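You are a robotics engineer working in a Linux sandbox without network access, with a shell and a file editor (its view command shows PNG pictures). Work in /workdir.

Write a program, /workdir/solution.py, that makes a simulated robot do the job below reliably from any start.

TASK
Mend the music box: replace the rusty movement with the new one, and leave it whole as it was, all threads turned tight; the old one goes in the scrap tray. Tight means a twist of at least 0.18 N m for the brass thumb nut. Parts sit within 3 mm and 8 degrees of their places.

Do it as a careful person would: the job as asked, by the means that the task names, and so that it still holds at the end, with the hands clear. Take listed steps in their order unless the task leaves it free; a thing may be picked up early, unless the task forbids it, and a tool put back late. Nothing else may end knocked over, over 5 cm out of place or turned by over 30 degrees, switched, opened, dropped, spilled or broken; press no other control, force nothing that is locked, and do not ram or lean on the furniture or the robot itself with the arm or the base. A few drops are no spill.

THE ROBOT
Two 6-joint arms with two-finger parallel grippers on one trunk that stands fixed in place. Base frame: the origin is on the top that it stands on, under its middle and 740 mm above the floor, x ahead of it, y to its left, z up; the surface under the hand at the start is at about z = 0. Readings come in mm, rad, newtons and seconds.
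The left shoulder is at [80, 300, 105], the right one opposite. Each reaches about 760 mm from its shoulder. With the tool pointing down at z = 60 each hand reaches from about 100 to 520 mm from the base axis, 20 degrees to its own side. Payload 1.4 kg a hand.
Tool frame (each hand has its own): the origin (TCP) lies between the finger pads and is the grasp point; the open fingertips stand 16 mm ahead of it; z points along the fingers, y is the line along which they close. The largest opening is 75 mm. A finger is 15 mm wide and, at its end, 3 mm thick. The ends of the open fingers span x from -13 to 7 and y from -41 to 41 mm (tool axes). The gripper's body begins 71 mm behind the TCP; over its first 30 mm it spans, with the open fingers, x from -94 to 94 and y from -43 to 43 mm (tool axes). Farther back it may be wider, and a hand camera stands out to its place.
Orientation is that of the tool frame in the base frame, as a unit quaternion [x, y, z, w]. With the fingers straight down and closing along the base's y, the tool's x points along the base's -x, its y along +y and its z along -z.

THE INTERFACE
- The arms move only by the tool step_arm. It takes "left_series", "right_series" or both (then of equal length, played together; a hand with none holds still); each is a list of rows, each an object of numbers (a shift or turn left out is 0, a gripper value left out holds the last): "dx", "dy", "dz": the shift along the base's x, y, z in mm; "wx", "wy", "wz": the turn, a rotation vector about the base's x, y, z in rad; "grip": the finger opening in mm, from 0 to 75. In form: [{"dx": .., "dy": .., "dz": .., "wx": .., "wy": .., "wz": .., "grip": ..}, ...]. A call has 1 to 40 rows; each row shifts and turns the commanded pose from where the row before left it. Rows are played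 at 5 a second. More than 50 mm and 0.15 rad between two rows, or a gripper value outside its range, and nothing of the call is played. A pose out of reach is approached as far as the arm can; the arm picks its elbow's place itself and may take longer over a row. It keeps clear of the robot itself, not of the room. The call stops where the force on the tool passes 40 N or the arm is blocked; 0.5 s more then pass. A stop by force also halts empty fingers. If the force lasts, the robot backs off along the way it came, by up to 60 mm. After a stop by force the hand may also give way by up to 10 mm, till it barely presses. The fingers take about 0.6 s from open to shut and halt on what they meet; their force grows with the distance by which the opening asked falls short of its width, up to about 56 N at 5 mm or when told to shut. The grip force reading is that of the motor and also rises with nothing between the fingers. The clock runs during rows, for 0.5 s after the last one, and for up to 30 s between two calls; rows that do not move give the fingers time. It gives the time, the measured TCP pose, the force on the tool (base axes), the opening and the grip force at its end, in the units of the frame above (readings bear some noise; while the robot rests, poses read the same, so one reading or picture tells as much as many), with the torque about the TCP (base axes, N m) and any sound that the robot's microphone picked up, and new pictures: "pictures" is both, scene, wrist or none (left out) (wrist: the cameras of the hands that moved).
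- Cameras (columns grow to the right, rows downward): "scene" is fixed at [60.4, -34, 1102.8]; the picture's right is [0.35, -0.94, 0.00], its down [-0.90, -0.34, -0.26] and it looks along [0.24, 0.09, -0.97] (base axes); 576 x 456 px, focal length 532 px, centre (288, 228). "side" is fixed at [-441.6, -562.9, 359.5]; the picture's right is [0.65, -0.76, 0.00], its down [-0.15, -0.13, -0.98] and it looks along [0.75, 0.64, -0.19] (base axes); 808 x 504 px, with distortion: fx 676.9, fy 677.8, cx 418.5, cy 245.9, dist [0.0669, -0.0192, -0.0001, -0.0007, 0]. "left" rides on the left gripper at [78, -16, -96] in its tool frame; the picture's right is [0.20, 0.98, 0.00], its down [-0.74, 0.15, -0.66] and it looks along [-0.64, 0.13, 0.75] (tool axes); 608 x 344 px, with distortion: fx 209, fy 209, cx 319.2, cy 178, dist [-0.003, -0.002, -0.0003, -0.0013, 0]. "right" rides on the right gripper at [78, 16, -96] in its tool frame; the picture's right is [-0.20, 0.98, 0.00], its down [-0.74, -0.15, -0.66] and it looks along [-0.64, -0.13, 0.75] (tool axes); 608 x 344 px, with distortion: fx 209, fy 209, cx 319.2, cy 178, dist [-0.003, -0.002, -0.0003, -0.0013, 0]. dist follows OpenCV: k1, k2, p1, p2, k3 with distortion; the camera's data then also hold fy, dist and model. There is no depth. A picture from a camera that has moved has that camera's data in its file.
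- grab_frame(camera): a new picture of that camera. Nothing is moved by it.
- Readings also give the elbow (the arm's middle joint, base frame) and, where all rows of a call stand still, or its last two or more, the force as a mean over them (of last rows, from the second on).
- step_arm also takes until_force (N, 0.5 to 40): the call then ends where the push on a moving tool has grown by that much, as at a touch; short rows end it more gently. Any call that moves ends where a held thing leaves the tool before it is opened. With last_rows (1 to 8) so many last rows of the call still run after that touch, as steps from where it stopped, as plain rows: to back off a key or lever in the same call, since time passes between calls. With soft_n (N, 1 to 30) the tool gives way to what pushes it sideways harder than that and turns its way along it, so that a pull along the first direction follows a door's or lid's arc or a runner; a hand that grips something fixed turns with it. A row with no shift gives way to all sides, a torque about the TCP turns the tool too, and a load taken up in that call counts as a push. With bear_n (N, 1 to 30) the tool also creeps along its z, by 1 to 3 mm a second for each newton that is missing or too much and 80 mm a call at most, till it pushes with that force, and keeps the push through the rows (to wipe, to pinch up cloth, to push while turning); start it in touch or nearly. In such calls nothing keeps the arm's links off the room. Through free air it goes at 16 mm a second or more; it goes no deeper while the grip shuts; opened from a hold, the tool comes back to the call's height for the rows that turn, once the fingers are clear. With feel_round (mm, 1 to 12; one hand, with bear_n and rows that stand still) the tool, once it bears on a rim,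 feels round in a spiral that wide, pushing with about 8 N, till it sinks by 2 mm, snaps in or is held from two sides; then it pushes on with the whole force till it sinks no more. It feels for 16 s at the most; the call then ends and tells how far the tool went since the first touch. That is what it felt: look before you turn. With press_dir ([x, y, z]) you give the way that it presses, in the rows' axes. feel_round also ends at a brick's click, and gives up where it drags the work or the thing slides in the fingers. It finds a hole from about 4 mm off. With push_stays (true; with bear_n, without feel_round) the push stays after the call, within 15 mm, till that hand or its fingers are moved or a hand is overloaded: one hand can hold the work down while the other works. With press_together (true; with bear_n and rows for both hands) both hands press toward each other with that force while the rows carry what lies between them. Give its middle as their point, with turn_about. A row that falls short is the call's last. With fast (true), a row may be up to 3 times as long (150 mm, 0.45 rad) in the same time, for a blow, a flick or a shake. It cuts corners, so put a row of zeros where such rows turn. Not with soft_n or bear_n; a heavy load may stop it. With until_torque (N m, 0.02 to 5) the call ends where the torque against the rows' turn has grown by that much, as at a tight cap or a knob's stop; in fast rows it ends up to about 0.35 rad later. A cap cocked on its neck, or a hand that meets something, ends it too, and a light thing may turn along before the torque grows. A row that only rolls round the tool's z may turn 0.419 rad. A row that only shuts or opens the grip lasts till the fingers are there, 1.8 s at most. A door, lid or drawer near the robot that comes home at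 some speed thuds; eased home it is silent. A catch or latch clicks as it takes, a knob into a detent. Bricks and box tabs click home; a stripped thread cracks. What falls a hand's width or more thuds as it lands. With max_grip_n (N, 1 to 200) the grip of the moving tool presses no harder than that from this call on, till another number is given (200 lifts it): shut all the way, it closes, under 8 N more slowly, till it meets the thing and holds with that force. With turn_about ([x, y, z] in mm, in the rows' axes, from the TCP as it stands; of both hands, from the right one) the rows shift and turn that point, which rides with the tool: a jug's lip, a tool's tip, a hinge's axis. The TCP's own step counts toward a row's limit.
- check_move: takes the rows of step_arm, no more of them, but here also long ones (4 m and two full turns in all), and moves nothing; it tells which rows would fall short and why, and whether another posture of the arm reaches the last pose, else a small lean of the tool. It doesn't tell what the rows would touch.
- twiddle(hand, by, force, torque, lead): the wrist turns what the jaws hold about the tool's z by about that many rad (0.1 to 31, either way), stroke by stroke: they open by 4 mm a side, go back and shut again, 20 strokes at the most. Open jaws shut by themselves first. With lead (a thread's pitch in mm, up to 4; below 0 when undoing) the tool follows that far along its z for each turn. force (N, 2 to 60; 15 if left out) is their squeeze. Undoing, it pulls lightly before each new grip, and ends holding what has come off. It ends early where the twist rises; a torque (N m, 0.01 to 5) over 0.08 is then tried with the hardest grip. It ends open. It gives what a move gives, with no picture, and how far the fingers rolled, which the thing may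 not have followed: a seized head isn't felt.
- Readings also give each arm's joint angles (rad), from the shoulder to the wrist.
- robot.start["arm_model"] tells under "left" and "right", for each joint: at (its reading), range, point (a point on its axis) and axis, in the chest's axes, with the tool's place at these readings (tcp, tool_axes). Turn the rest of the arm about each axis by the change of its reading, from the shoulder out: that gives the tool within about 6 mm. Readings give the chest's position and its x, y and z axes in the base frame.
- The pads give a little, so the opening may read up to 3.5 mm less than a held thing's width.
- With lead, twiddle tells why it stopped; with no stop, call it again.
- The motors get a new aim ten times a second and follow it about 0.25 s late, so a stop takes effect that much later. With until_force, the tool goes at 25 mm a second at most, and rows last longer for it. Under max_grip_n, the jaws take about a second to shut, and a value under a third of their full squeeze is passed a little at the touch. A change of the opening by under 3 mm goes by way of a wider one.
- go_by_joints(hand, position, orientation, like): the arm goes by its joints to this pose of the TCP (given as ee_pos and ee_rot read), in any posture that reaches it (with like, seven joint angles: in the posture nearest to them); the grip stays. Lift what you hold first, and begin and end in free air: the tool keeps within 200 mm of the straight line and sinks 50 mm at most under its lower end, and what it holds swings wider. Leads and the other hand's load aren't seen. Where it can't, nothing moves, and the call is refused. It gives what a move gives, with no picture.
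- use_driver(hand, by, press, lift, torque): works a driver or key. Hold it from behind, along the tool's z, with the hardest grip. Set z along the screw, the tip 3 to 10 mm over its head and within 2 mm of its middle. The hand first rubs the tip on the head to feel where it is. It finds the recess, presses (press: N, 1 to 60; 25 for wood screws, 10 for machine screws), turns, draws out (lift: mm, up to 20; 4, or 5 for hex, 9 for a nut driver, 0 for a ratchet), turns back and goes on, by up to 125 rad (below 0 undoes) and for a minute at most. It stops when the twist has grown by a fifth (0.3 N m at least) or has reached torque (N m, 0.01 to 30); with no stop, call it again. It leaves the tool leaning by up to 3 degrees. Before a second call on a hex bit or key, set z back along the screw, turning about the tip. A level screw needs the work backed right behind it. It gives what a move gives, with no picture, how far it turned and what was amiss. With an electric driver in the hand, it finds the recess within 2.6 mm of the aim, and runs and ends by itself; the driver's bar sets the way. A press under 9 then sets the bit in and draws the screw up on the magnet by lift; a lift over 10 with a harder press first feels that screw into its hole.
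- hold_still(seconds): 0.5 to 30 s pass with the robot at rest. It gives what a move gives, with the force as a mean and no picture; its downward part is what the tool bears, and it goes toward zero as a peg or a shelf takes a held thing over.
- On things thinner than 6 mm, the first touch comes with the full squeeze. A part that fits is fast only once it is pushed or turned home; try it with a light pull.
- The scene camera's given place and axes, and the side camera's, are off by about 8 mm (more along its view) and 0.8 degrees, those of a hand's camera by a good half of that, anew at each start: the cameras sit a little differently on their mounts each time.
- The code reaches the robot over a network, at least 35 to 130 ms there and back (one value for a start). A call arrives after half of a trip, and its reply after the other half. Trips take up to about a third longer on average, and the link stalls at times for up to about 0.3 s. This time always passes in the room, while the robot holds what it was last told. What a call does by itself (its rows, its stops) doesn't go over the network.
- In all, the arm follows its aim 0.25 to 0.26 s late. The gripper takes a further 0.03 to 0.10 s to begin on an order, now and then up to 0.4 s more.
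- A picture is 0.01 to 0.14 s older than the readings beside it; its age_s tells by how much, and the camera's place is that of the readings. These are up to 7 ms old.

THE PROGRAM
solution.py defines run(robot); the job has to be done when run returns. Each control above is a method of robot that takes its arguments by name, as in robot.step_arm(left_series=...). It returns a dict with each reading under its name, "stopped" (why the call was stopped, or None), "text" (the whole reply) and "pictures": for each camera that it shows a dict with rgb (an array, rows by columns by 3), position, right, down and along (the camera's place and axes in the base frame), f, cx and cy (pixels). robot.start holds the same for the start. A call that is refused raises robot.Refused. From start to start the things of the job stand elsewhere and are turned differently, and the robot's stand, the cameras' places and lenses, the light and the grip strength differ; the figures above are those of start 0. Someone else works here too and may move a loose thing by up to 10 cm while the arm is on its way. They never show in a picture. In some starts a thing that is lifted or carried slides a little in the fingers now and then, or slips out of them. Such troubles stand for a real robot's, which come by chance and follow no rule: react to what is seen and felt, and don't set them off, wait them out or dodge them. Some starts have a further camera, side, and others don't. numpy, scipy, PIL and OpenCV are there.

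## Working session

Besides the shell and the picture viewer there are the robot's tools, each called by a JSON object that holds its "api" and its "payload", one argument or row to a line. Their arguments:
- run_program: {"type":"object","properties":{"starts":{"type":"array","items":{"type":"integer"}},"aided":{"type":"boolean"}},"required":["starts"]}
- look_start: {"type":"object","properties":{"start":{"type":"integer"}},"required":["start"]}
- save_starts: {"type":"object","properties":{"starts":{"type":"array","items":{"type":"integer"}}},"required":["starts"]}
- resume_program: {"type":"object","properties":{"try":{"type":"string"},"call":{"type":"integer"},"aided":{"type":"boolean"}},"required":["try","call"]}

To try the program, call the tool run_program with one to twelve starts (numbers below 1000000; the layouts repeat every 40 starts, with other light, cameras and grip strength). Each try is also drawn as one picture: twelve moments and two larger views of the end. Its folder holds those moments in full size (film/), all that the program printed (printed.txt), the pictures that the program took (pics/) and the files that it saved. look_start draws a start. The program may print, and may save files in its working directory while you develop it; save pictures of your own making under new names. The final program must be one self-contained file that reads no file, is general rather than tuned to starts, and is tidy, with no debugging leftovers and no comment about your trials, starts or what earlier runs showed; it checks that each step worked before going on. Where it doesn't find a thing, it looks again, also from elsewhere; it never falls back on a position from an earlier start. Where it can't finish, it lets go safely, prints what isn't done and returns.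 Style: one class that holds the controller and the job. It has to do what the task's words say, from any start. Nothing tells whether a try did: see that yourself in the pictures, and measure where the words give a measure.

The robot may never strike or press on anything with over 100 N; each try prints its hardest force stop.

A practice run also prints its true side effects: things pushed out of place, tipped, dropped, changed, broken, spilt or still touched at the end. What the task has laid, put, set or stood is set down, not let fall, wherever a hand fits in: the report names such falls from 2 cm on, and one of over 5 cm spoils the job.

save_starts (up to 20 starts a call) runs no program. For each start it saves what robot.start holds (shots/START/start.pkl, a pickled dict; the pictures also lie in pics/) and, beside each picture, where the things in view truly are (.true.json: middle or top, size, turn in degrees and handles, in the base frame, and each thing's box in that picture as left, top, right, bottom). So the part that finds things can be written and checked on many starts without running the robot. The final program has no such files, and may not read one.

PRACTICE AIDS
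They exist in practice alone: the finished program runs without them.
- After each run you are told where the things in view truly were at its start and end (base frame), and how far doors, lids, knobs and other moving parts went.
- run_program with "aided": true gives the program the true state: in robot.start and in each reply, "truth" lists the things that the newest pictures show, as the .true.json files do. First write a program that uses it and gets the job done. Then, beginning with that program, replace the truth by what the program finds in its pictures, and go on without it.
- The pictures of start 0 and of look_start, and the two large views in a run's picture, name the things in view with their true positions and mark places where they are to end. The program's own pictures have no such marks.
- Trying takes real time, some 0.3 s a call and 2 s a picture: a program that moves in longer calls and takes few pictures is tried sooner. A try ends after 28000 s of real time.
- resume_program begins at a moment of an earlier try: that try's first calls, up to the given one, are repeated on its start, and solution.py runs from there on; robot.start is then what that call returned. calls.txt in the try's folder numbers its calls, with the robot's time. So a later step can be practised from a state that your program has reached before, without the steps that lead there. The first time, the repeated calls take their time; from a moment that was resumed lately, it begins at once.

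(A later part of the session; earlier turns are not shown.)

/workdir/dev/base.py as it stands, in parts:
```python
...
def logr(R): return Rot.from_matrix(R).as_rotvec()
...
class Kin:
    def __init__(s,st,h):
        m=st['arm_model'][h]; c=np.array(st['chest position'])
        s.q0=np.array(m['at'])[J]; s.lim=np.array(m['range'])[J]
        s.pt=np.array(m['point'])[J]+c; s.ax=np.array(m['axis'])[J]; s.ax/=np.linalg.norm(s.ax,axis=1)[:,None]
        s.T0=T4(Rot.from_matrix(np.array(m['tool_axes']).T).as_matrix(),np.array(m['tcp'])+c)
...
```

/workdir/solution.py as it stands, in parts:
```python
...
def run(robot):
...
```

{"api": "run_program", "payload": {
  "starts": [19,7,38,2],
  "aided": true
}}

```text
start 19: the program ran to its end; ended at 107 s after 48 calls; force stops 0; side effects: none; picture: runs/004_start19/film.png
truly, at the start (base frame, mm): new movement middle [286.0, 95.0, 37.0], turned -68.0 degrees; pale wooden cover middle [190.0, 80.0, 58.0], turned -90.0 degrees; silver ring dish middle [190.0, 80.0, 70.0], turned -90.0 degrees; pink ring cone middle [190.0, 80.0, 103.0], turned -90.0 degrees; brass thumb nut middle [190.0, 147.0, 69.0], turned -90.0 degrees; brass thumb nut middle [190.0, 13.0, 69.0], turned -90.0 degrees; music scrap top [276.0, -148.0, 4.0], turned -85.0 degrees; leaflet middle [459.0, 171.0, 133.0], turned -87.0 degrees; scrap tray middle [276.0, -148.0, 11.0], turned -85.0 degrees; music box case middle [190.0, 80.0, 44.0], turned -90.0 degrees; blue parts mat middle [140.0, -130.0, 3.0], turned -90.0 degrees
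truly, at the end (base frame, mm): new movement middle [286.0, 95.0, 37.0], turned -68.0 degrees; pale wooden cover middle [190.0, 80.0, 58.0], turned -90.0 degrees; silver ring dish middle [190.0, 80.0, 70.0], turned -90.0 degrees; pink ring cone middle [190.0, 80.0, 103.0], turned -90.0 degrees; brass thumb nut middle [190.0, 147.0, 69.0], turned -90.0 degrees; brass thumb nut middle [190.0, 13.0, 69.0], turned -90.0 degrees; music scrap top [276.0, -148.0, 4.0], turned -85.0 degrees; scrap tray middle [276.0, -148.0, 11.0], turned -85.0 degrees; music box case middle [190.0, 80.0, 44.0], turned -90.0 degrees; leaflet middle [459.0, 171.0, 133.0], turned -87.0 degrees; blue parts mat middle [140.0, -130.0, 3.0], turned -90.0 degrees
 [ 0.23  0.15 -0.23] F [0.3, 1.3, 0.2] T [0.06, 0.02, 0.03] g 74.9 0.0 stop None
28 view t 65.2 cmd [140.37  -8.5  191.71] pos [142.2  -7.7 191.1] dR [-0.23 -0.34  0.24] F [0.5, 2.4, 1.4] T [0.0, -0.04, 0.0] g 74.9 0.0 stop None
29 view t 66.8 cmd [130.3   61.22 182.82] pos [132.1  59.4 184.2] dR [-0.15  0.31  0.34] F [-0.4, -3.6, -1.3] T [0.02, 0.08, 0.01] g 74.9 0.1 stop None
30 view t 68.9 cmd [215.67 -16.39 170.98] pos [217.1 -15.8 172.7] dR [-0.52 -0.06 -0.05] F [-0.2, 2.5, 1.5] T [-0.06, 0.01, -0.06] g 74.9 0.1 stop None
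31 view t 70.9 cmd [118.51  55.08 178.85] pos [118.7  53.6 179.5] dR [ 0.5  -0.03  0.24] F [-0.5, -1.8, -1.6] T [0.07, 0.03, 0.06] g 74.9 0.0 stop None
32 view t 74.3 cmd [186.84  25.   180.78] pos [188.   26.4 180.8] dR [-0.21  0.17 -0.2 ] F [0.5, 4.1, 1.0] T [-0.04, -0.05, -0.01] g 74.9 0.2 stop None
33 view t 75.7 cmd [204.43  -2.1  193.8 ] pos [205.7   0.5 190.1] dR [ 0.04  0.48 -0.1 ] F [1.0, 0.5, 0.1] T [0.05, 0.04, 0.0] g 74.9 0.0 stop None
34 view t 77.5 cmd [127.54  23.57 183.81] pos [128.5  22.9 184.8] dR [ 0.21 -0.11 -0.12] F [0.2, -1.9, -1.6] T [0.02, -0.01, -0.05] g 74.9 0.1 stop None
35 view t 81.0 cmd [124.41  76.74 180.04] pos [124.5  77.5 180.9] dR [-0.1  -0.13  0.44] F [0.3, 0.8, 0.5] T [-0.04, -0.01, 0.0] g 74.9 0.0 stop None
36 view t 84.8 cmd [216.63 -18.63 194.48] pos [218.9 -15.6 193.6] dR [-0.3  -0.17 -0.17] F [1.1, 3.0, 1.3] T [-0.04, -0.03, -0.01] g 74.9 0.0 stop None
37 view t 87.0 cmd [122.49  67.22 182.06] pos [123.9  66.8 181.8] dR [ 0.48  0.31 -0.  ] F [-0.2, -5.0, -1.5] T [0.06, 0.05, 0.04] g 74.9 0.0 stop None
38 go t 91.4 cmd [ 220. -300.  180.] pos [ 220.  -302.2  179.2] dR [-0.22  0.02 -0.13] F [-0.6, 1.3, -0.5] T [-0.07, 0.03, -0.06] g 74.9 0.1 stop None
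39 go t 93.5 cmd [ 330. -330.  110.] pos [ 329.7 -326.5  109.5] dR [0.34 0.23 0.11] F [-2.2, 0.1, -0.6] T [0.01, 0.0, -0.01] g 74.9 0.0 stop None
40 go t 96.2 cmd [ 330. -330.  110.] pos [ 332.4 -329.3  109.1] dR [ 0.17  0.19 -0.18] F [3.5, -0.2, 0.5] T [0.03, -0.03, -0.01] g 74.9 0.0 stop None
41 go t 98.8 cmd [ 330. -330.  110.] pos [ 332.1 -329.9  110.2] dR [ 0.16  0.32 -0.32] F [1.3, -0.7, 0.5] T [0.03, 0.0, 0.02] g 74.9 0.1 stop None
42 go t 104.6 cmd [ 330. -330.  110.] pos [ 332.6 -329.3  109.6] dR [0.3  0.12 0.69] F [2.3, 0.4, 0.6] T [-0.04, -0.01, 0.02] g 74.9 0.1 stop None
43 go t 107.2 cmd [ 330. -330.  110.] pos [ 332.9 -328.6  110.5] dR [0.   0.   0.65] F [3.3, -0.3, 1.2] T [0.03, -0.01, -0.02] g 74.9 0.0 stop None
131.38018155097961

start 7: the program ran to its end; ended at 110 s after 48 calls; force stops 0; side effects: none; picture: runs/004_start7/film.png
truly, at the start (base frame, mm): new movement middle [159.0, -77.0, 37.0], turned 174.0 degrees; pale wooden cover middle [340.0, 30.0, 58.0], turned -90.0 degrees; silver ring dish middle [340.0, 30.0, 70.0], turned -90.0 degrees; pink ring cone middle [340.0, 30.0, 103.0], turned -90.0 degrees; brass thumb nut middle [340.0, 97.0, 69.0], turned -90.0 degrees; brass thumb nut middle [340.0, -37.0, 69.0], turned -90.0 degrees; music scrap top [425.0, -172.0, 4.0], turned -85.0 degrees; scrap tray middle [425.0, -172.0, 11.0], turned -85.0 degrees; blue parts mat middle [290.0, -180.0, 3.0], turned -90.0 degrees; music box case middle [340.0, 30.0, 44.0], turned -90.0 degrees; leaflet middle [619.0, 41.0, 133.0], turned -89.0 degrees
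truly, at the end (base frame, mm): new movement middle [159.0, -77.0, 37.0], turned 174.0 degrees; pale wooden cover middle [340.0, 30.0, 58.0], turned -90.0 degrees; silver ring dish middle [340.0, 30.0, 70.0], turned -90.0 degrees; pink ring cone middle [340.0, 30.0, 103.0], turned -90.0 degrees; brass thumb nut middle [340.0, 97.0, 69.0], turned -90.0 degrees; brass thumb nut middle [340.0, -37.0, 69.0], turned -90.0 degrees; music scrap top [425.0, -172.0, 4.0], turned -85.0 degrees; blue parts mat middle [290.0, -180.0, 3.0], turned -90.0 degrees; scrap tray middle [425.0, -172.0, 11.0], turned -85.0 degrees; music box case middle [340.0, 30.0, 44.0], turned -90.0 degrees
.41] F [-3.0, -3.0, -2.3] T [0.02, -0.03, 0.0] g 75.0 0.0 stop None
28 view t 68.2 cmd [366.63 -68.63 194.48] pos [366.  -69.7 194.5] dR [-0.26 -0.23 -0.26] F [-1.7, -1.1, -2.3] T [0.01, -0.04, -0.05] g 75.0 0.0 stop None
29 view t 70.3 cmd [272.49  17.22 182.06] pos [272.4  15.4 183.1] dR [0.34 0.04 0.3 ] F [-2.1, -4.1, -3.3] T [0.03, 0.02, -0.01] g 75.0 0.0 stop None
30 view t 74.5 cmd [277.64  24.98 180.35] pos [276.1  26.5 177.6] dR [-0.55  0.39  0.59] F [2.4, 4.0, 1.7] T [0.03, 0.01, 0.02] g 75.0 0.1 stop None
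31 view t 76.1 cmd [262.84 -33.8  199.73] pos [263.2 -33.4 197.7] dR [-0.7  -0.07  0.01] F [1.8, 2.1, 2.7] T [-0.04, -0.01, -0.03] g 75.0 0.1 stop None
32 view t 77.7 cmd [264.57   6.62 172.39] pos [264.    4.8 174.1] dR [ 0.2   0.15 -0.32] F [-1.1, -2.0, -1.3] T [-0.02, 0.04, -0.01] g 75.0 0.1 stop None
33 view t 79.4 cmd [350.25  42.44 181.54] pos [348.8  43.5 184.7] dR [ 0.13 -0.47 -0.21] F [-0.3, 1.1, 0.2] T [-0.03, -0.01, -0.06] g 75.0 0.0 stop None
34 view t 84.0 cmd [252.82 -43.7  177.95] pos [252.2 -44.  177.1] dR [-0.1   0.32 -0.39] F [1.4, 2.8, 2.7] T [0.0, 0.04, 0.0] g 75.0 0.1 stop None
35 view t 88.7 cmd [279.05  43.56 192.89] pos [278.   44.2 190.7] dR [-0.38  0.02  0.4 ] F [2.2, 3.7, 2.4] T [-0.03, -0.04, -0.01] g 75.0 0.1 stop None
36 view t 90.3 cmd [261.76 -11.22 176.17] pos [263.  -10.6 176.5] dR [-0.4   0.45  0.27] F [2.4, 2.1, 1.8] T [0.02, 0.0, 0.03] g 75.0 0.0 stop None
37 view t 91.9 cmd [322.49 -51.71 184.8 ] pos [320.6 -52.2 186.9] dR [ 0.23 -0.39 -0.42] F [-3.6, -1.6, -3.0] T [0.01, -0.04, -0.01] g 75.0 0.0 stop None
38 go t 94.7 cmd [ 220. -300.  180.] pos [ 221.9 -300.9  180.8] dR [-0.24 -0.44  0.09] F [4.5, 0.2, 3.2] T [0.04, 0.01, -0.05] g 75.0 0.0 stop None
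39 go t 96.8 cmd [ 330. -330.  110.] pos [ 325.8 -328.6  110.9] dR [-0.11 -0.23 -0.23] F [-3.8, 1.0, -1.3] T [-0.04, -0.02, -0.02] g 75.0 0.0 stop None
40 go t 99.4 cmd [ 330. -330.  110.] pos [ 331.2 -332.3  110.1] dR [ 0.06  0.15 -0.48] F [2.9, 0.1, 0.8] T [-0.01, 0.05, -0.03] g 75.0 0.0 stop None
41 go t 102.0 cmd [ 330. -330.  110.] pos [ 331.5 -332.   110.2] dR [ 0.16  0.16 -0.49] F [2.7, -1.3, 1.4] T [-0.01, -0.04, -0.04] g 75.0 0.1 stop None
42 go t 107.8 cmd [ 330. -330.  110.] pos [ 331.1 -329.9  109.8] dR [-0.04  0.51  0.8 ] F [3.2, -0.7, 0.3] T [0.0, 0.01, 0.04] g 75.0 0.1 stop None
43 go t 110.4 cmd [ 330. -330.  110.] pos [ 330.7 -330.2  110.1] dR [-0.    0.49  0.65] F [2.3, -0.6, -0.2] T [-0.02, 0.03, 0.04] g 75.0 0.1 stop None
129.61758708953857

start 38: the program ran to its end; ended at 71 s after 35 calls; force stops 0; side effects: none; picture: runs/004_start38/film.png
truly, at the start (base frame, mm): new movement middle [116.0, 144.0, 37.0], turned 163.0 degrees; pale wooden cover middle [240.0, 180.0, 58.0], turned -90.0 degrees; silver ring dish middle [240.0, 180.0, 70.0], turned -90.0 degrees; pink ring cone middle [240.0, 180.0, 103.0], turned -90.0 degrees; brass thumb nut middle [240.0, 247.0, 69.0], turned -90.0 degrees; brass thumb nut middle [240.0, 113.0, 69.0], turned -90.0 degrees; music scrap top [360.0, -58.0, 4.0], turned -105.0 degrees; leaflet middle [437.0, 264.0, 133.0], turned -79.0 degrees; music box case middle [240.0, 180.0, 44.0], turned -90.0 degrees; scrap tray middle [360.0, -58.0, 11.0], turned -105.0 degrees; blue parts mat middle [190.0, -30.0, 3.0], turned -90.0 degrees; white stock tub middle [568.0, -644.0, 35.0], turned -90.0 degrees
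truly, at the end (base frame, mm): new movement middle [116.0, 144.0, 37.0], turned 163.0 degrees; pale wooden cover middle [240.0, 180.0, 58.0], turned -90.0 degrees; silver ring dish middle [240.0, 180.0, 70.0], turned -90.0 degrees; pink ring cone middle [240.0, 180.0, 103.0], turned -90.0 degrees; brass thumb nut middle [240.0, 247.0, 69.0], turned -90.0 degrees; brass thumb nut middle [240.0, 113.0, 69.0], turned -90.0 degrees; music scrap top [360.0, -58.0, 4.0], turned -105.0 degrees; music box case middle [240.0, 180.0, 44.0], turned -90.0 degrees; leaflet middle [437.0, 264.0, 133.0], turned -79.0 degrees; scrap tray middle [360.0, -58.0, 11.0], turned -105.0 degrees; blue parts mat middle [190.0, -30.0, 3.0], turned -90.0 degrees; white stock tub middle [568.0, -644.0, 35.0], turned -90.0 degrees
 pos [177.4 157.2 176.1] dR [ 0.38 -0.06  0.16] F [1.5, -0.1, 2.1] T [0.06, -0.02, -0.02] g 75.0 0.1 stop None
15 view t 33.9 cmd [203.41 180.84 168.54] pos [204.  178.  168.8] dR [-0.22  0.27  0.42] F [0.9, -0.8, 1.3] T [-0.04, 0.05, 0.01] g 75.0 0.0 stop None
16 view t 36.5 cmd [200.78 237.37 168.85] pos [204.2 236.2 168.8] dR [ 0.25 -0.31 -0.35] F [0.1, -0.9, 1.9] T [-0.01, -0.01, -0.05] g 75.0 0.1 stop None
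17 view t 38.7 cmd [154.74 111.09 189.59] pos [154.6 113.7 186.7] dR [ 0.45  0.04 -0.1 ] F [0.2, 1.3, -0.7] T [0.06, -0.04, -0.01] g 75.0 0.1 stop None
18 view t 40.0 cmd [156.44 108.46 174.14] pos [157.  107.7 173.4] dR [-0.17  0.1  -0.43] F [1.8, -0.8, 1.9] T [0.01, 0.01, -0.05] g 75.0 0.1 stop None
19 go t 42.4 cmd [220. 300. 180.] pos [215.7 299.5 178.3] dR [0.08 0.82 0.35] F [-1.1, -0.3, -1.9] T [0.03, 0.07, 0.05] g 75.0 0.0 stop None
20 fing t 44.6 cmd [ 260. -300.  150.] pos [ 262.9 -299.   150.1] dR [0.34 0.   0.23] F [2.1, 0.5, 1.4] T [-0.01, -0.02, -0.04] g 75.0 0.1 stop None
21 fing t 46.6 cmd [ 260. -300.  150.] pos [ 262.2 -298.9  150. ] dR [0.34 0.   0.23] F [2.9, 1.2, 1.3] T [0.03, 0.04, -0.03] g 50.0 0.1 stop None
22 fing t 48.8 cmd [ 260. -300.  150.] pos [ 262.2 -298.9  149.9] dR [0.34 0.   0.23] F [2.7, 1.3, 1.7] T [0.02, 0.01, 0.0] g 25.1 0.1 stop None
23 fing t 50.8 cmd [ 260. -300.  150.] pos [ 262.1 -299.   149.9] dR [0.34 0.   0.23] F [1.4, 1.6, 1.1] T [-0.01, 0.01, -0.01] g 0.0 45.3 stop None
24 fing t 53.4 cmd [ 260. -300.  150.] pos [ 262.  -299.   149.9] dR [0.34 0.   0.23] F [2.1, 0.8, 1.3] T [0.03, 0.02, -0.04] g 74.8 0.1 stop None
25 go t 54.3 cmd [ 220. -300.  180.] pos [ 223.9 -298.8  182.8] dR [ 0.1  -0.67  0.12] F [1.5, -0.3, 0.7] T [0.03, -0.04, 0.02] g 74.8 0.1 stop None
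26 go t 56.5 cmd [ 330. -330.  110.] pos [ 328.3 -326.4  110.8] dR [0.23 0.23 0.  ] F [-2.7, 0.7, -1.4] T [-0.01, -0.01, -0.05] g 74.8 0.1 stop None
27 go t 59.2 cmd [ 330. -330.  110.] pos [ 330.4 -330.6  109. ] dR [ 0.17  0.19 -0.59] F [3.2, -0.2, 1.4] T [0.01, 0.02, -0.03] g 74.8 0.2 stop None
28 go t 61.9 cmd [ 330. -330.  110.] pos [ 331.5 -330.5  109.7] dR [ 0.16  0.32 -0.65] F [3.0, -1.0, 1.1] T [0.01, -0.02, -0.02] g 74.8 0.1 stop None
29 go t 67.8 cmd [ 330. -330.  110.] pos [ 330.7 -328.6  108.2] dR [0.19 0.17 0.84] F [2.6, 0.8, 0.7] T [-0.04, 0.0, 0.02] g 74.8 0.2 stop None
30 go t 70.4 cmd [ 330. -330.  110.] pos [ 332.  -329.5  109.4] dR [0.08 0.08 0.97] F [2.1, 0.1, 1.0] T [-0.02, -0.01, 0.01] g 74.8 0.2 stop None
85.90647912025452

start 2: the program ran to its end; ended at 120 s after 48 calls; force stops 0; side effects: none; picture: runs/004_start2/film.png
truly, at the start (base frame, mm): new movement middle [73.0, -122.0, 42.0], turned -89.0 degrees; pale wooden cover middle [240.0, 30.0, 58.0], turned -90.0 degrees; silver ring dish middle [240.0, 30.0, 70.0], turned -90.0 degrees; pink ring cone middle [240.0, 30.0, 103.0], turned -90.0 degrees; brass thumb nut middle [240.0, 97.0, 69.0], turned -90.0 degrees; brass thumb nut middle [240.0, -37.0, 69.0], turned -90.0 degrees; music scrap top [268.0, -186.0, 4.0], turned -111.0 degrees; scrap tray middle [268.0, -186.0, 11.0], turned -111.0 degrees; leaflet middle [502.0, 27.0, 133.0], turned -89.0 degrees; music box case middle [240.0, 30.0, 44.0], turned -90.0 degrees; blue parts mat middle [84.0, -165.0, 2.0], turned -72.0 degrees
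truly, at the end (base frame, mm): new movement middle [73.0, -122.0, 42.0], turned -89.0 degrees; pale wooden cover middle [240.0, 30.0, 58.0], turned -90.0 degrees; silver ring dish middle [240.0, 30.0, 70.0], turned -90.0 degrees; pink ring cone middle [240.0, 30.0, 103.0], turned -90.0 degrees; brass thumb nut middle [240.0, 97.0, 69.0], turned -90.0 degrees; brass thumb nut middle [240.0, -37.0, 69.0], turned -90.0 degrees; music scrap top [268.0, -186.0, 4.0], turned -111.0 degrees; scrap tray middle [268.0, -186.0, 11.0], turned -111.0 degrees; music box case middle [240.0, 30.0, 44.0], turned -90.0 degrees; blue parts mat middle [84.0, -165.0, 2.0], turned -72.0 degrees; leaflet middle [502.0, 27.0, 133.0], turned -89.0 degrees
 -0.06  0.47] F [0.8, 2.9, 2.0] T [-0.08, -0.01, 0.03] g 75.0 0.2 stop None
28 view t 75.8 cmd [156.44 -41.54 174.14] pos [157.2 -40.7 173.2] dR [ 0.1   0.11 -0.48] F [0.2, 2.7, 1.2] T [-0.02, 0.02, -0.03] g 75.0 0.0 stop None
29 view t 80.7 cmd [166.53  -0.74 170.99] pos [164.9  -2.6 171.1] dR [0.01 0.05 0.82] F [-1.1, -1.1, -0.4] T [-0.02, 0.04, 0.0] g 75.0 0.0 stop None
30 view t 83.3 cmd [190.37 -58.5  191.71] pos [191.6 -59.2 190.2] dR [-0.28 -0.44  0.5 ] F [-0.8, 1.8, 0.0] T [0.0, -0.06, -0.01] g 75.0 0.1 stop None
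31 view t 84.9 cmd [180.3   11.22 182.82] pos [177.    7.2 183.4] dR [-0.29  0.53  0.38] F [-1.1, -2.5, -2.7] T [-0.01, 0.06, 0.01] g 75.0 0.1 stop None
32 view t 86.3 cmd [168.51   5.08 178.85] pos [170.5   3.9 180.1] dR [-0.27 -0.4  -0.49] F [-0.1, 1.3, 1.8] T [-0.04, 0.05, -0.04] g 75.0 0.1 stop None
33 view t 89.6 cmd [236.84 -25.   180.78] pos [236.8 -26.7 179.4] dR [-0.33 -0.17 -0.  ] F [-0.1, 0.1, 0.4] T [-0.07, 0.0, -0.06] g 75.0 0.0 stop None
34 view t 91.2 cmd [254.43 -52.1  193.8 ] pos [253.3 -54.1 192.3] dR [0.41 0.32 0.12] F [-1.1, -1.3, -2.8] T [0.04, 0.01, -0.02] g 75.0 0.0 stop None
35 view t 93.1 cmd [177.54 -26.43 183.81] pos [179.6 -29.6 183.5] dR [-0.21 -0.38  0.29] F [-0.4, -3.1, -1.6] T [0.02, -0.02, 0.03] g 75.0 0.1 stop None
36 view t 96.7 cmd [174.41  26.74 180.04] pos [174.8  26.  178.2] dR [-0.54  0.03  0.47] F [0.3, 0.6, -0.2] T [0.0, 0.03, -0.01] g 75.0 0.0 stop None
37 view t 100.4 cmd [266.63 -68.63 194.48] pos [269.2 -68.4 191.3] dR [-0.67 -0.06  0.07] F [0.9, 1.4, 0.1] T [-0.01, -0.03, -0.02] g 75.0 0.1 stop None
38 go t 103.6 cmd [ 220. -300.  180.] pos [ 222.9 -298.8  179.5] dR [-0.03 -0.1   0.34] F [1.3, -0.1, 1.1] T [0.06, 0.0, 0.02] g 75.0 0.2 stop None
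39 go t 105.8 cmd [ 330. -330.  110.] pos [ 328.6 -330.2  109.7] dR [0.   0.23 0.34] F [-2.3, 0.7, -1.0] T [0.04, 0.01, 0.0] g 75.0 0.1 stop None
40 go t 108.6 cmd [ 330. -330.  110.] pos [ 330.9 -331.5  108.1] dR [0.08 0.41 0.03] F [2.2, 0.1, 1.2] T [-0.01, 0.04, -0.01] g 75.0 0.1 stop None
41 go t 111.3 cmd [ 330. -330.  110.] pos [ 332.5 -331.9  109.1] dR [ 0.08  0.08 -0.16] F [3.8, -1.3, 1.6] T [0.02, -0.01, -0.05] g 75.0 0.0 stop None
42 go t 117.2 cmd [ 330. -330.  110.] pos [ 331.5 -330.7  108.2] dR [-0.02  0.26  1.1 ] F [2.3, 0.2, 1.8] T [-0.02, -0.02, 0.05] g 75.0 0.1 stop None
43 go t 120.0 cmd [ 330. -330.  110.] pos [ 331.9 -331.2  108.6] dR [-0.    0.16  1.21] F [3.1, -1.1, 0.9] T [0.01, -0.01, 0.01] g 75.0 0.0 stop None
143.12767839431763
```

```bash
cd /workdir; ls runs; for d in runs/*; do tail -1 $d/printed.txt; done
```

```text
003_start1
004_start19
004_start2
004_start38
004_start7
58.46106266975403
131.38018155097961
143.12767839431763
85.90647912025452
129.61758708953857
```

```bash
cd /workdir; cat > dev/util.py <<'EOF'
import pickle, numpy as np, cv2, sys, glob, json
sys.path.insert(0,'/workdir/dev')
from base import *
def load(run): return pickle.load(open(glob.glob(f'/workdir/runs/{run}*/log.pkl')[0] if not run.endswith('.pkl') else run,'rb'))
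def tile(ims,n,path='/workdir/v/a.png',rgb=True):
    ims=list(ims)
    H=max(i.shape[0] for i in ims);W=max(i.shape[1] for i in ims)
    ims=[cv2.copyMakeBorder(i,0,H-i.shape[0],0,W-i.shape[1],0) for i in ims]
    while len(ims)%n: ims.append(np.zeros_like(ims[0]))
    im=np.vstack([np.hstack(ims[r:r+n]) for r in range(0,len(ims),n)])
    cv2.imwrite(path,im[...,::-1] if rgb else im)
def zoom(im,c,k,size,grid=0):
    w,h=size
    M=np.array([[k,0,w/2-k*c[0]],[0,k,h/2-k*c[1]]],float); o=cv2.warpAffine(np.ascontiguousarray(im),M,(w,h),flags=cv2.INTER_CUBIC)
    if grid:
        for u in range(0,900,grid):
            X_=int(round(k*u+M[0,2])); Y_=int(round(k*u+M[1,2]))
            if 0<=X_<w: cv2.line(o,(X_,0),(X_,8),(0,255,255)); cv2.putText(o,str(u),(X_+2,18),0,0.4,(0,255,255))
            if 0<=Y_<h: cv2.line(o,(0,Y_),(8,Y_),(0,255,255)); cv2.putText(o,str(u),(10,Y_+4),0,0.4,(0,255,255))
    return o
def proj(p,P):
    R=np.array([p['right'],p['down'],p['along']]); d=(np.atleast_2d(P)-p['position'])@R.T
    return np.c_[p['cx']+p['f']*d[:,0]/d[:,2],p['cy']+p['f']*d[:,1]/d[:,2]]
EOF
python3 -c "
import sys; sys.path.insert(0,'dev')
from util import *
L=load('004_start19')
ims=[]
for tag,h,cp,cR,res in L:
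    if tag=='side':
        p=res['pictures']['side']; c=proj(p,np.array(res['right_ee_pos'])+[0,0,40])[0]
        im=(255*(p['rgb']/255.)**0.6).astype(np.uint8)
        ims.append(zoom(im,c,1.5,(600,420)))
print(p['position'],p['f'])
tile(ims,3)
L=load('004_start38')
ims=[res['pictures']['left']['rgb'] for tag,h,cp,cR,res in L if tag=='view']
tile(ims[:6],3,'v/b.png')
"
```

```text
[ 380.  -764.7  388. ] 676.9
```

View /workdir/v/a.png

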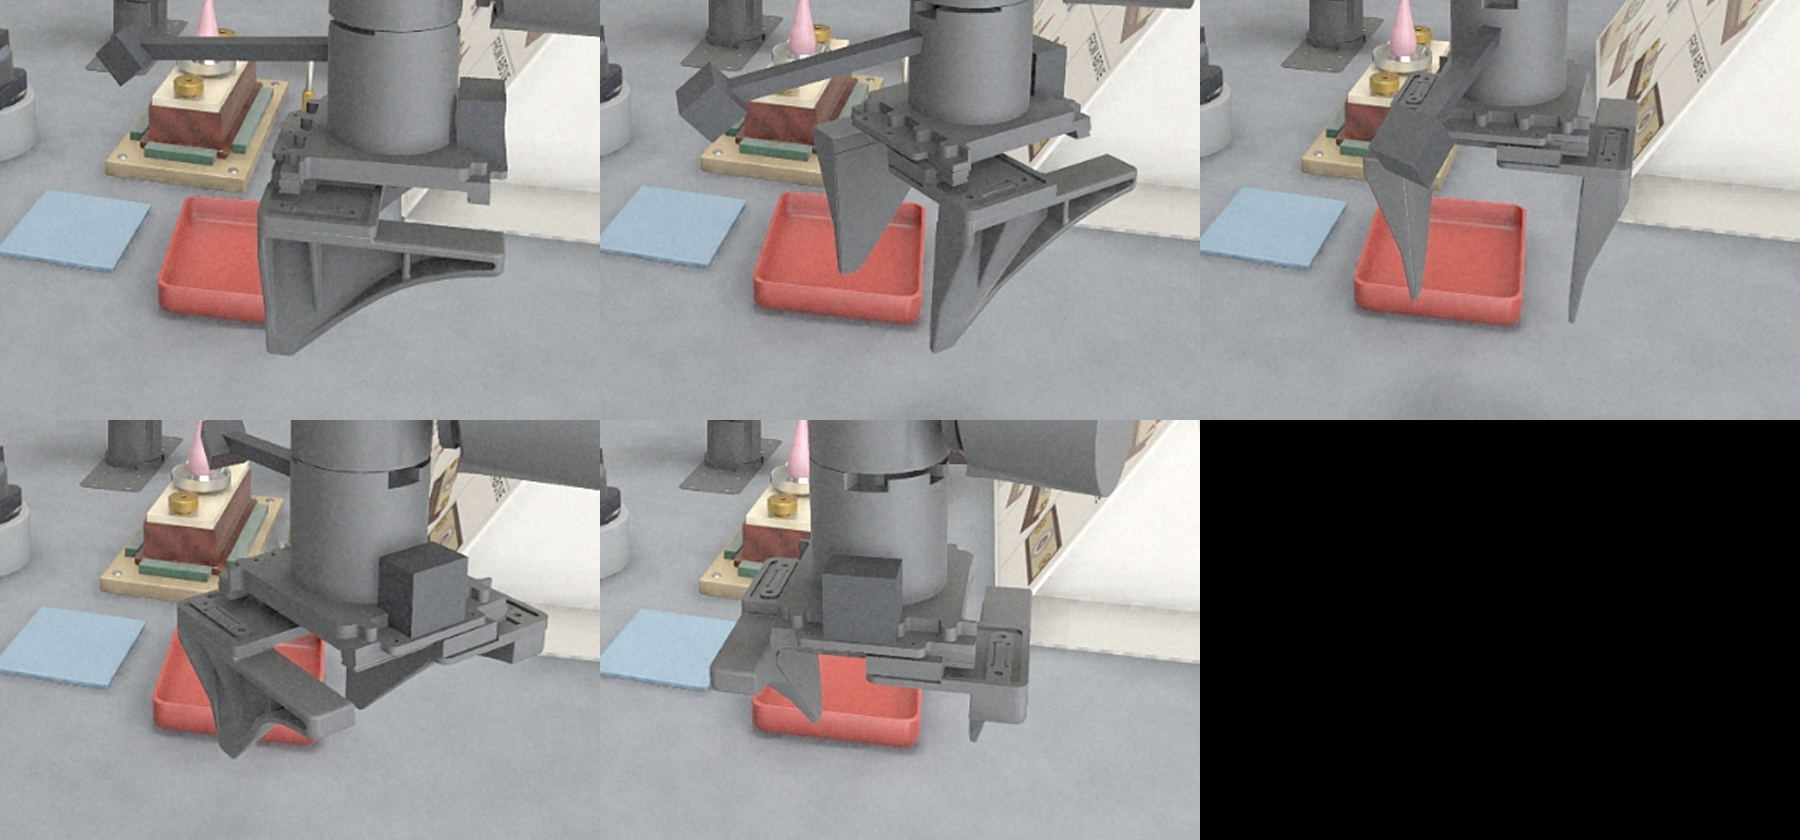

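View /workdir/v/b.png

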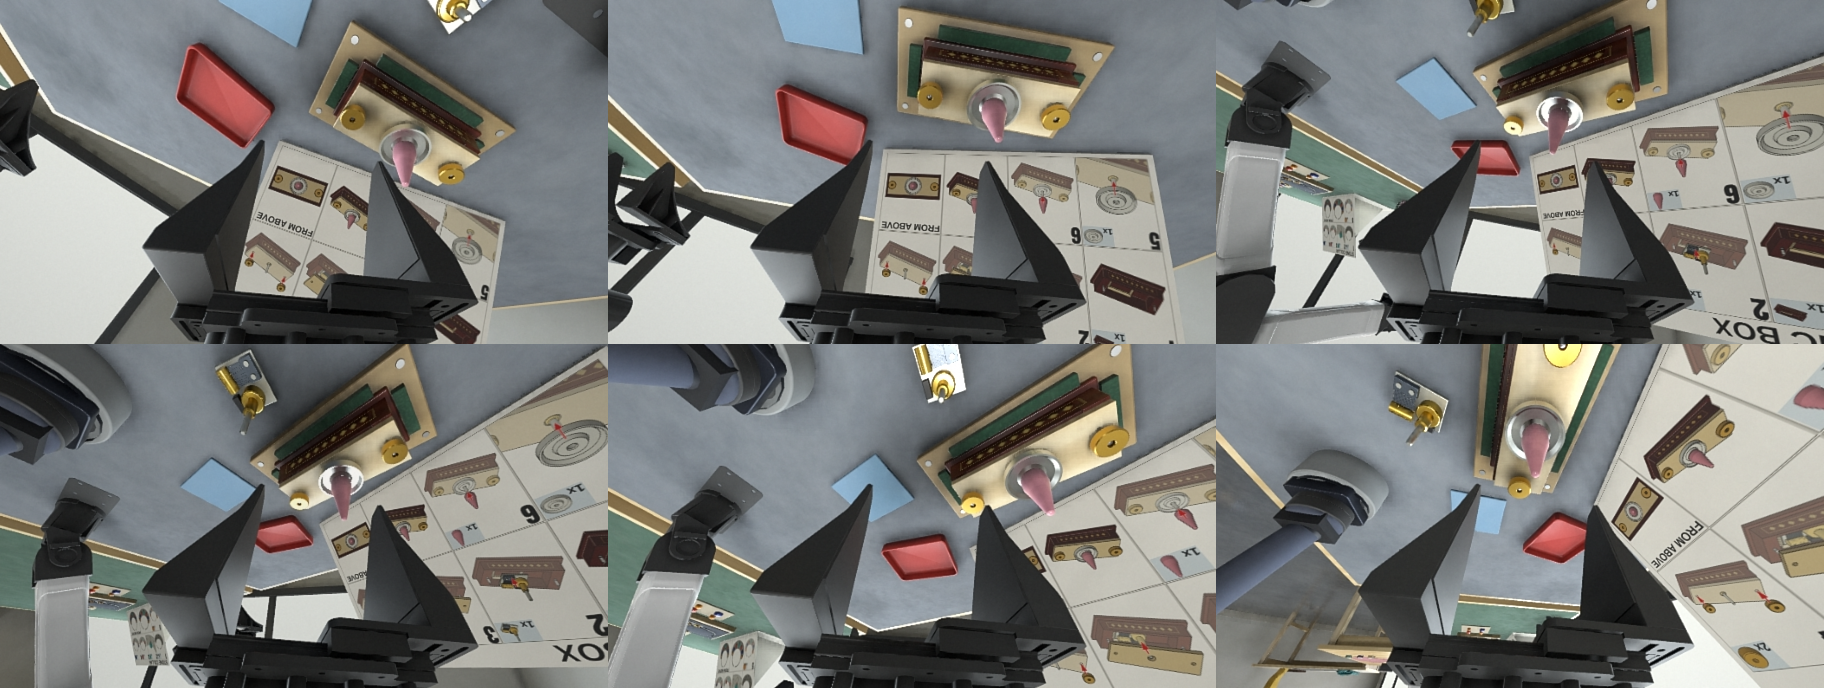

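```bash
cd /workdir; python3 -c "
import sys; sys.path.insert(0,'dev')
from util import *
L=load('004_start38')
ims=[res['pictures']['left']['rgb'] for tag,h,cp,cR,res in L if tag=='view']
g=lambda im:(255*(im/255.)**0.8).astype(np.uint8)
L2=load('004_start19')
side=[res['pictures']['side']['rgb'] for tag,h,cp,cR,res in L2 if tag=='side'][0]
p=[res['pictures']['side'] for tag,h,cp,cR,res in L2 if tag=='side'][3]
c=proj(p,[190,80,50])[0]
tile([zoom(g(ims[1]),(397,75),4,(940,600),10),zoom(g(ims[4]),(420,88),3.5,(940,600),10),zoom(g(ims[5]),(320,80),4,(940,600),10),zoom(g(p['rgb']),c,4,(940,600),10)],2)
"
```

```text
(no output)
```

View /workdir/v/a.png

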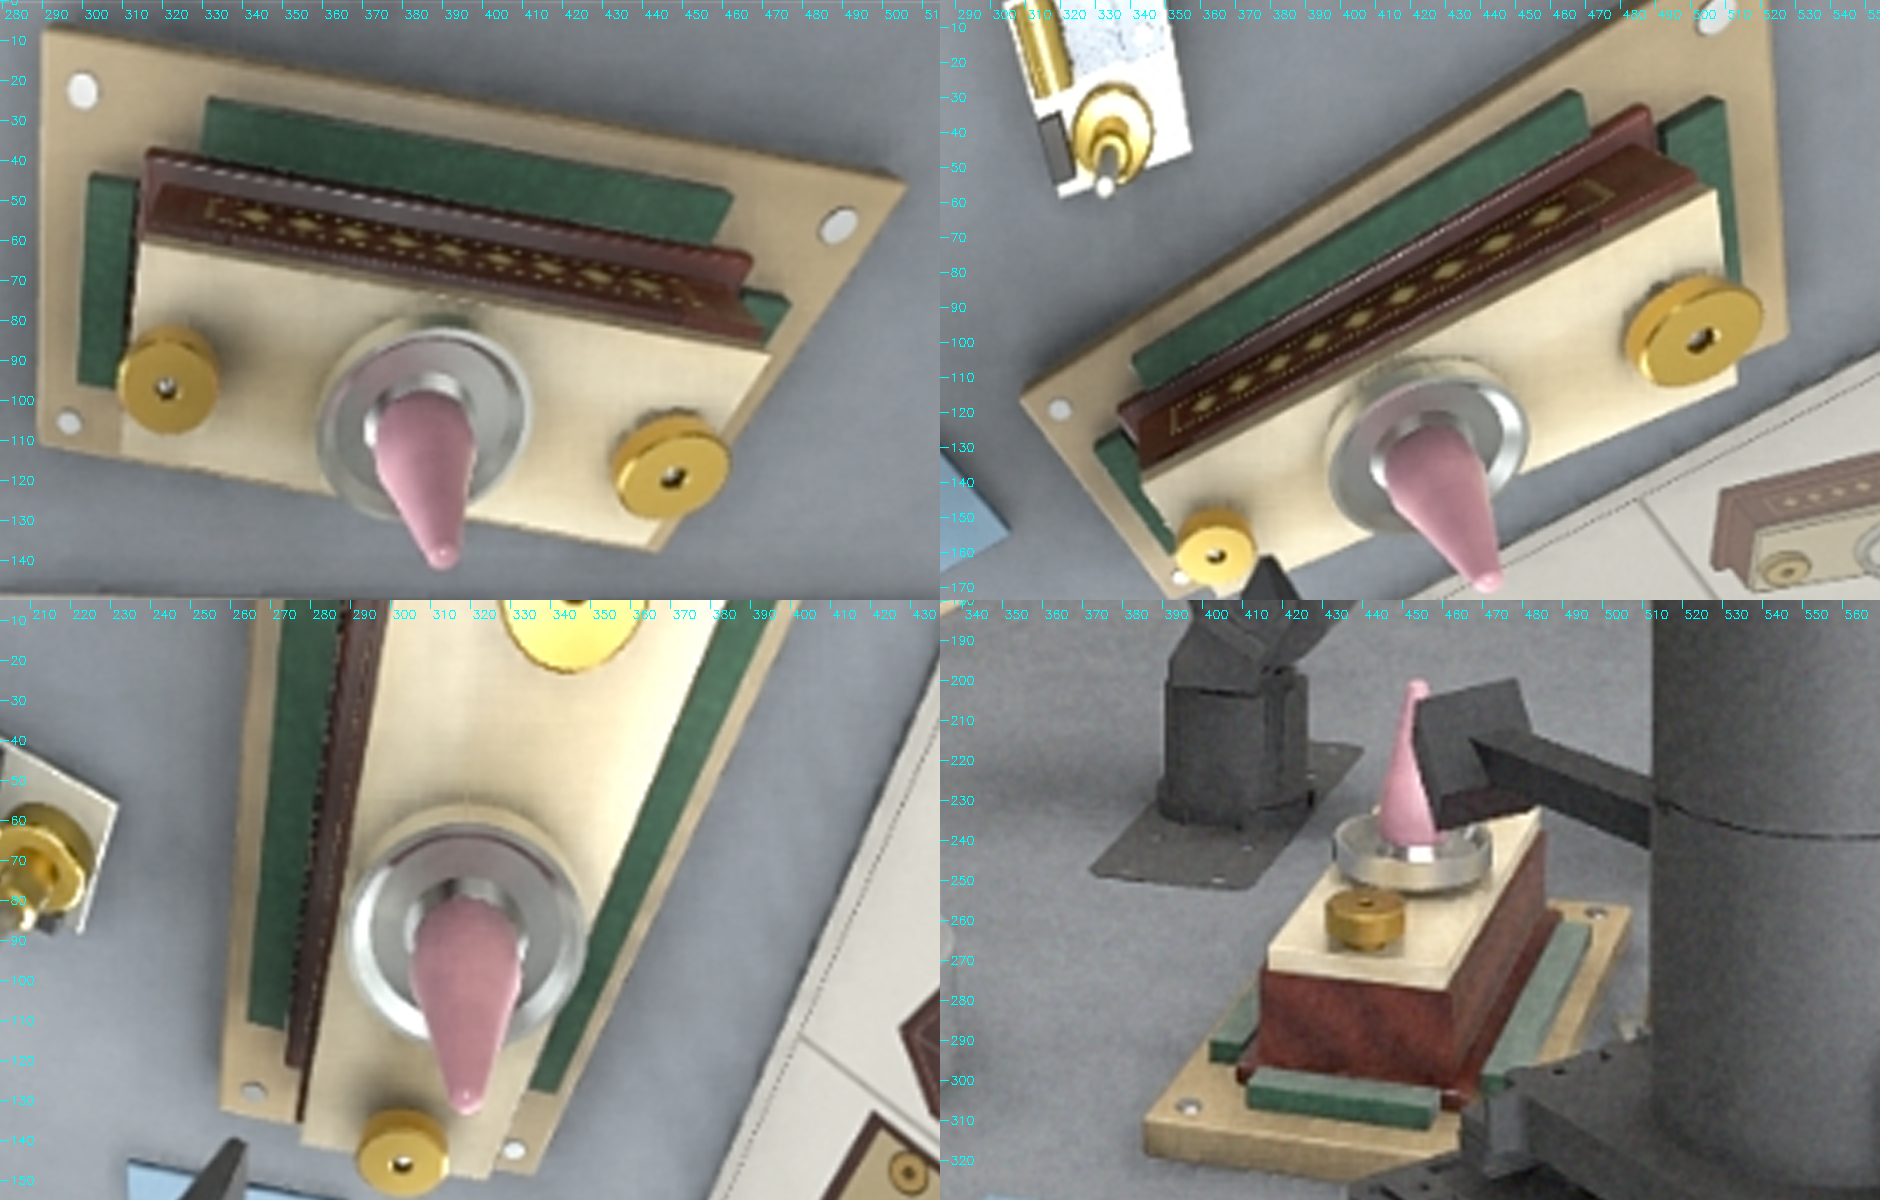

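```bash
cd /workdir; cat > /tmp/m.py <<'EOF'
import sys; sys.path.insert(0,'/workdir/dev')
from util import *
L=load('004_start38')
ps=[res['pictures']['left'] for tag,h,cp,cR,res in L if tag=='view']
def solve(p,c,k,off,known,ask):
    f=lambda a:[(a[0]-off[0]-470)/k+c[0],(a[1]-off[1]-300)/k+c[1]]
    K=np.array([[p['f'],0,p['cx']],[0,p['f'],p['cy']],[0,0,1]])
    P=np.array([a for a,b in known],float); U=np.array([f(b) for a,b in known])
    ok,r,t=cv2.solvePnP(P,U,K,p['dist'],flags=cv2.SOLVEPNP_SQPNP); r,t=cv2.solvePnPRefineLM(P,U,K,p['dist'],r,t)
    R=cv2.Rodrigues(r)[0]; C=-R.T@t[:,0]
    print('cam',C+[240,180,0],p['position'],'rot err',np.degrees(logr(R.T@np.array([p['right'],p['down'],p['along']]))),'res',np.abs(cv2.projectPoints(P,r,t,K,p['dist'])[0][:,0]-U).max())
    for n,u,zs in ask:
        d=R.T@np.r_[cv2.undistortPoints(np.array([[f(u)]]),K,p['dist'])[0,0],1]
        print(n,*[C+d*(z-C[2])/d[2] for z in zs])
solve(ps[1],(397,75),4,(0,0),[((-29,-79,62),(140,250)),((-29,79,62),(771,355)),((29,79,62),(657,551)),((29,-79,62),(121,456)),((0,-67,76),(166,386)),((0,67,76),(675,476)),((0,0,130),(441,555))],
 [('board',(44,36),[14]),('board',(906,185),[14]),('board',(37,442),[14]),('screw',(82,90),[14]),('screw',(839,225),[14]),('screw',(69,422),[14]),('fence',(208,103),[20,24]),('fence',(733,195),[20,24]),('fl',(90,177),[20,24]),('fl',(79,383),[20,24]),('fr',(789,302),[20,24]),('plinth',(147,153),[18,22]),('plinth',(751,260),[18,22]),('wall',(158,185),[20,22])])
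solve(ps[4],(420,88),3.5,(940,0),[((-29,-79,62),(1143,484)),((-29,79,62),(1716,191)),((29,79,62),(1738,384)),((0,-67,76),(1215,555)),((0,67,76),(1701,338)),((0,0,130),(1490,581))],
 [('board',(1020,403),[14]),('board',(1789,334),[14]),('screw',(1059,409),[14]),('screw',(1714,17),[14]),('fence',(1133,360),[20,24]),('fence',(1577,92),[20,24]),('fence',(1591,137),[20,24]),('fl',(1095,445),[20,24]),('fr',(1724,103),[20,24]),('fr',(1661,130),[20,24]),('plinth',(1118,408),[18,22]),('plinth',(1647,108),[18,22]),('wall',(1640,146),[20,22])])
EOF
python3 /tmp/m.py
```

```text
cam [141.91 131.55 287.75] [143.  129.1 281.3] rot err [-2.67  0.99  1.3 ] res 1.6517810527413985
board [ -60.83 -115.34   14.  ]
board [-59.28 112.49  14.  ]
board [  55.57 -117.15   14.  ]
screw [ -50.52 -104.74   14.  ]
screw [-48.29 102.42  14.  ]
screw [  45.78 -105.61   14.  ]
fence [-53.15 -69.78  20.  ] [-53.82 -69.46  24.  ]
fence [-51.97  69.54  20.  ] [-52.66  67.78  24.  ]
fl [ -31.81 -100.43   20.  ] [-32.8  -99.66  24.  ]
fl [  28.24 -101.38   20.  ] [  26.35 -100.58   24.  ]
fr [-29.77  98.41  20.  ] [-30.79  96.22  24.  ]
plinth [-39.33 -85.11  18.  ] [-40.2  -84.56  22.  ]
plinth [-37.76  83.59  18.  ] [-38.66  81.63  22.  ]
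wall [-32.58 -81.01  20.  ] [-33.07 -80.76  22.  ]
cam [ 97.47 169.84 272.17] [104.2 171.7 268.2] rot err [-1.15  0.47  2.6 ] res 0.6651190914847973
board [ -58.26 -116.02   14.  ]
board [ 56.98 114.21  14.  ]
screw [ -48.28 -104.72   14.  ]
screw [-48.09 103.13  14.  ]
fence [-51.89 -69.63  20.  ] [-53.33 -68.69  24.  ]
fence [-51.92  69.6   20.  ] [-53.36  68.34  24.  ]
fence [-38.77  70.69  20.  ] [-40.41  69.4   24.  ]
fl [-30.77 -99.22  20.  ] [-32.54 -97.81  24.  ]
fr [-28.32 100.7   20.  ] [-30.13  98.94  24.  ]
fr [-30.37  86.38  20.  ] [-32.15  84.85  24.  ]
plinth [-38.34 -84.25  18.  ] [-39.98 -83.09  22.  ]
plinth [-37.15  84.82  18.  ] [-38.81  83.32  22.  ]
wall [-29.24  81.2   20.  ] [-30.14  80.48  22.  ]
```

```bash
cd /workdir; python3 -c "
import sys; sys.path.insert(0,'dev')
from util import *
L=load('004_start38')
ims=[res['pictures'][h]['rgb'] for tag,h,cp,cR,res in L if tag=='fing']
g=lambda im:(255*(im/255.)**0.55).astype(np.uint8)
tile([zoom(g(ims[i]),(315,235),2.6,(940,600),20) for i in (0,2,3,5)],2)
"
```

```text
(no output)
```

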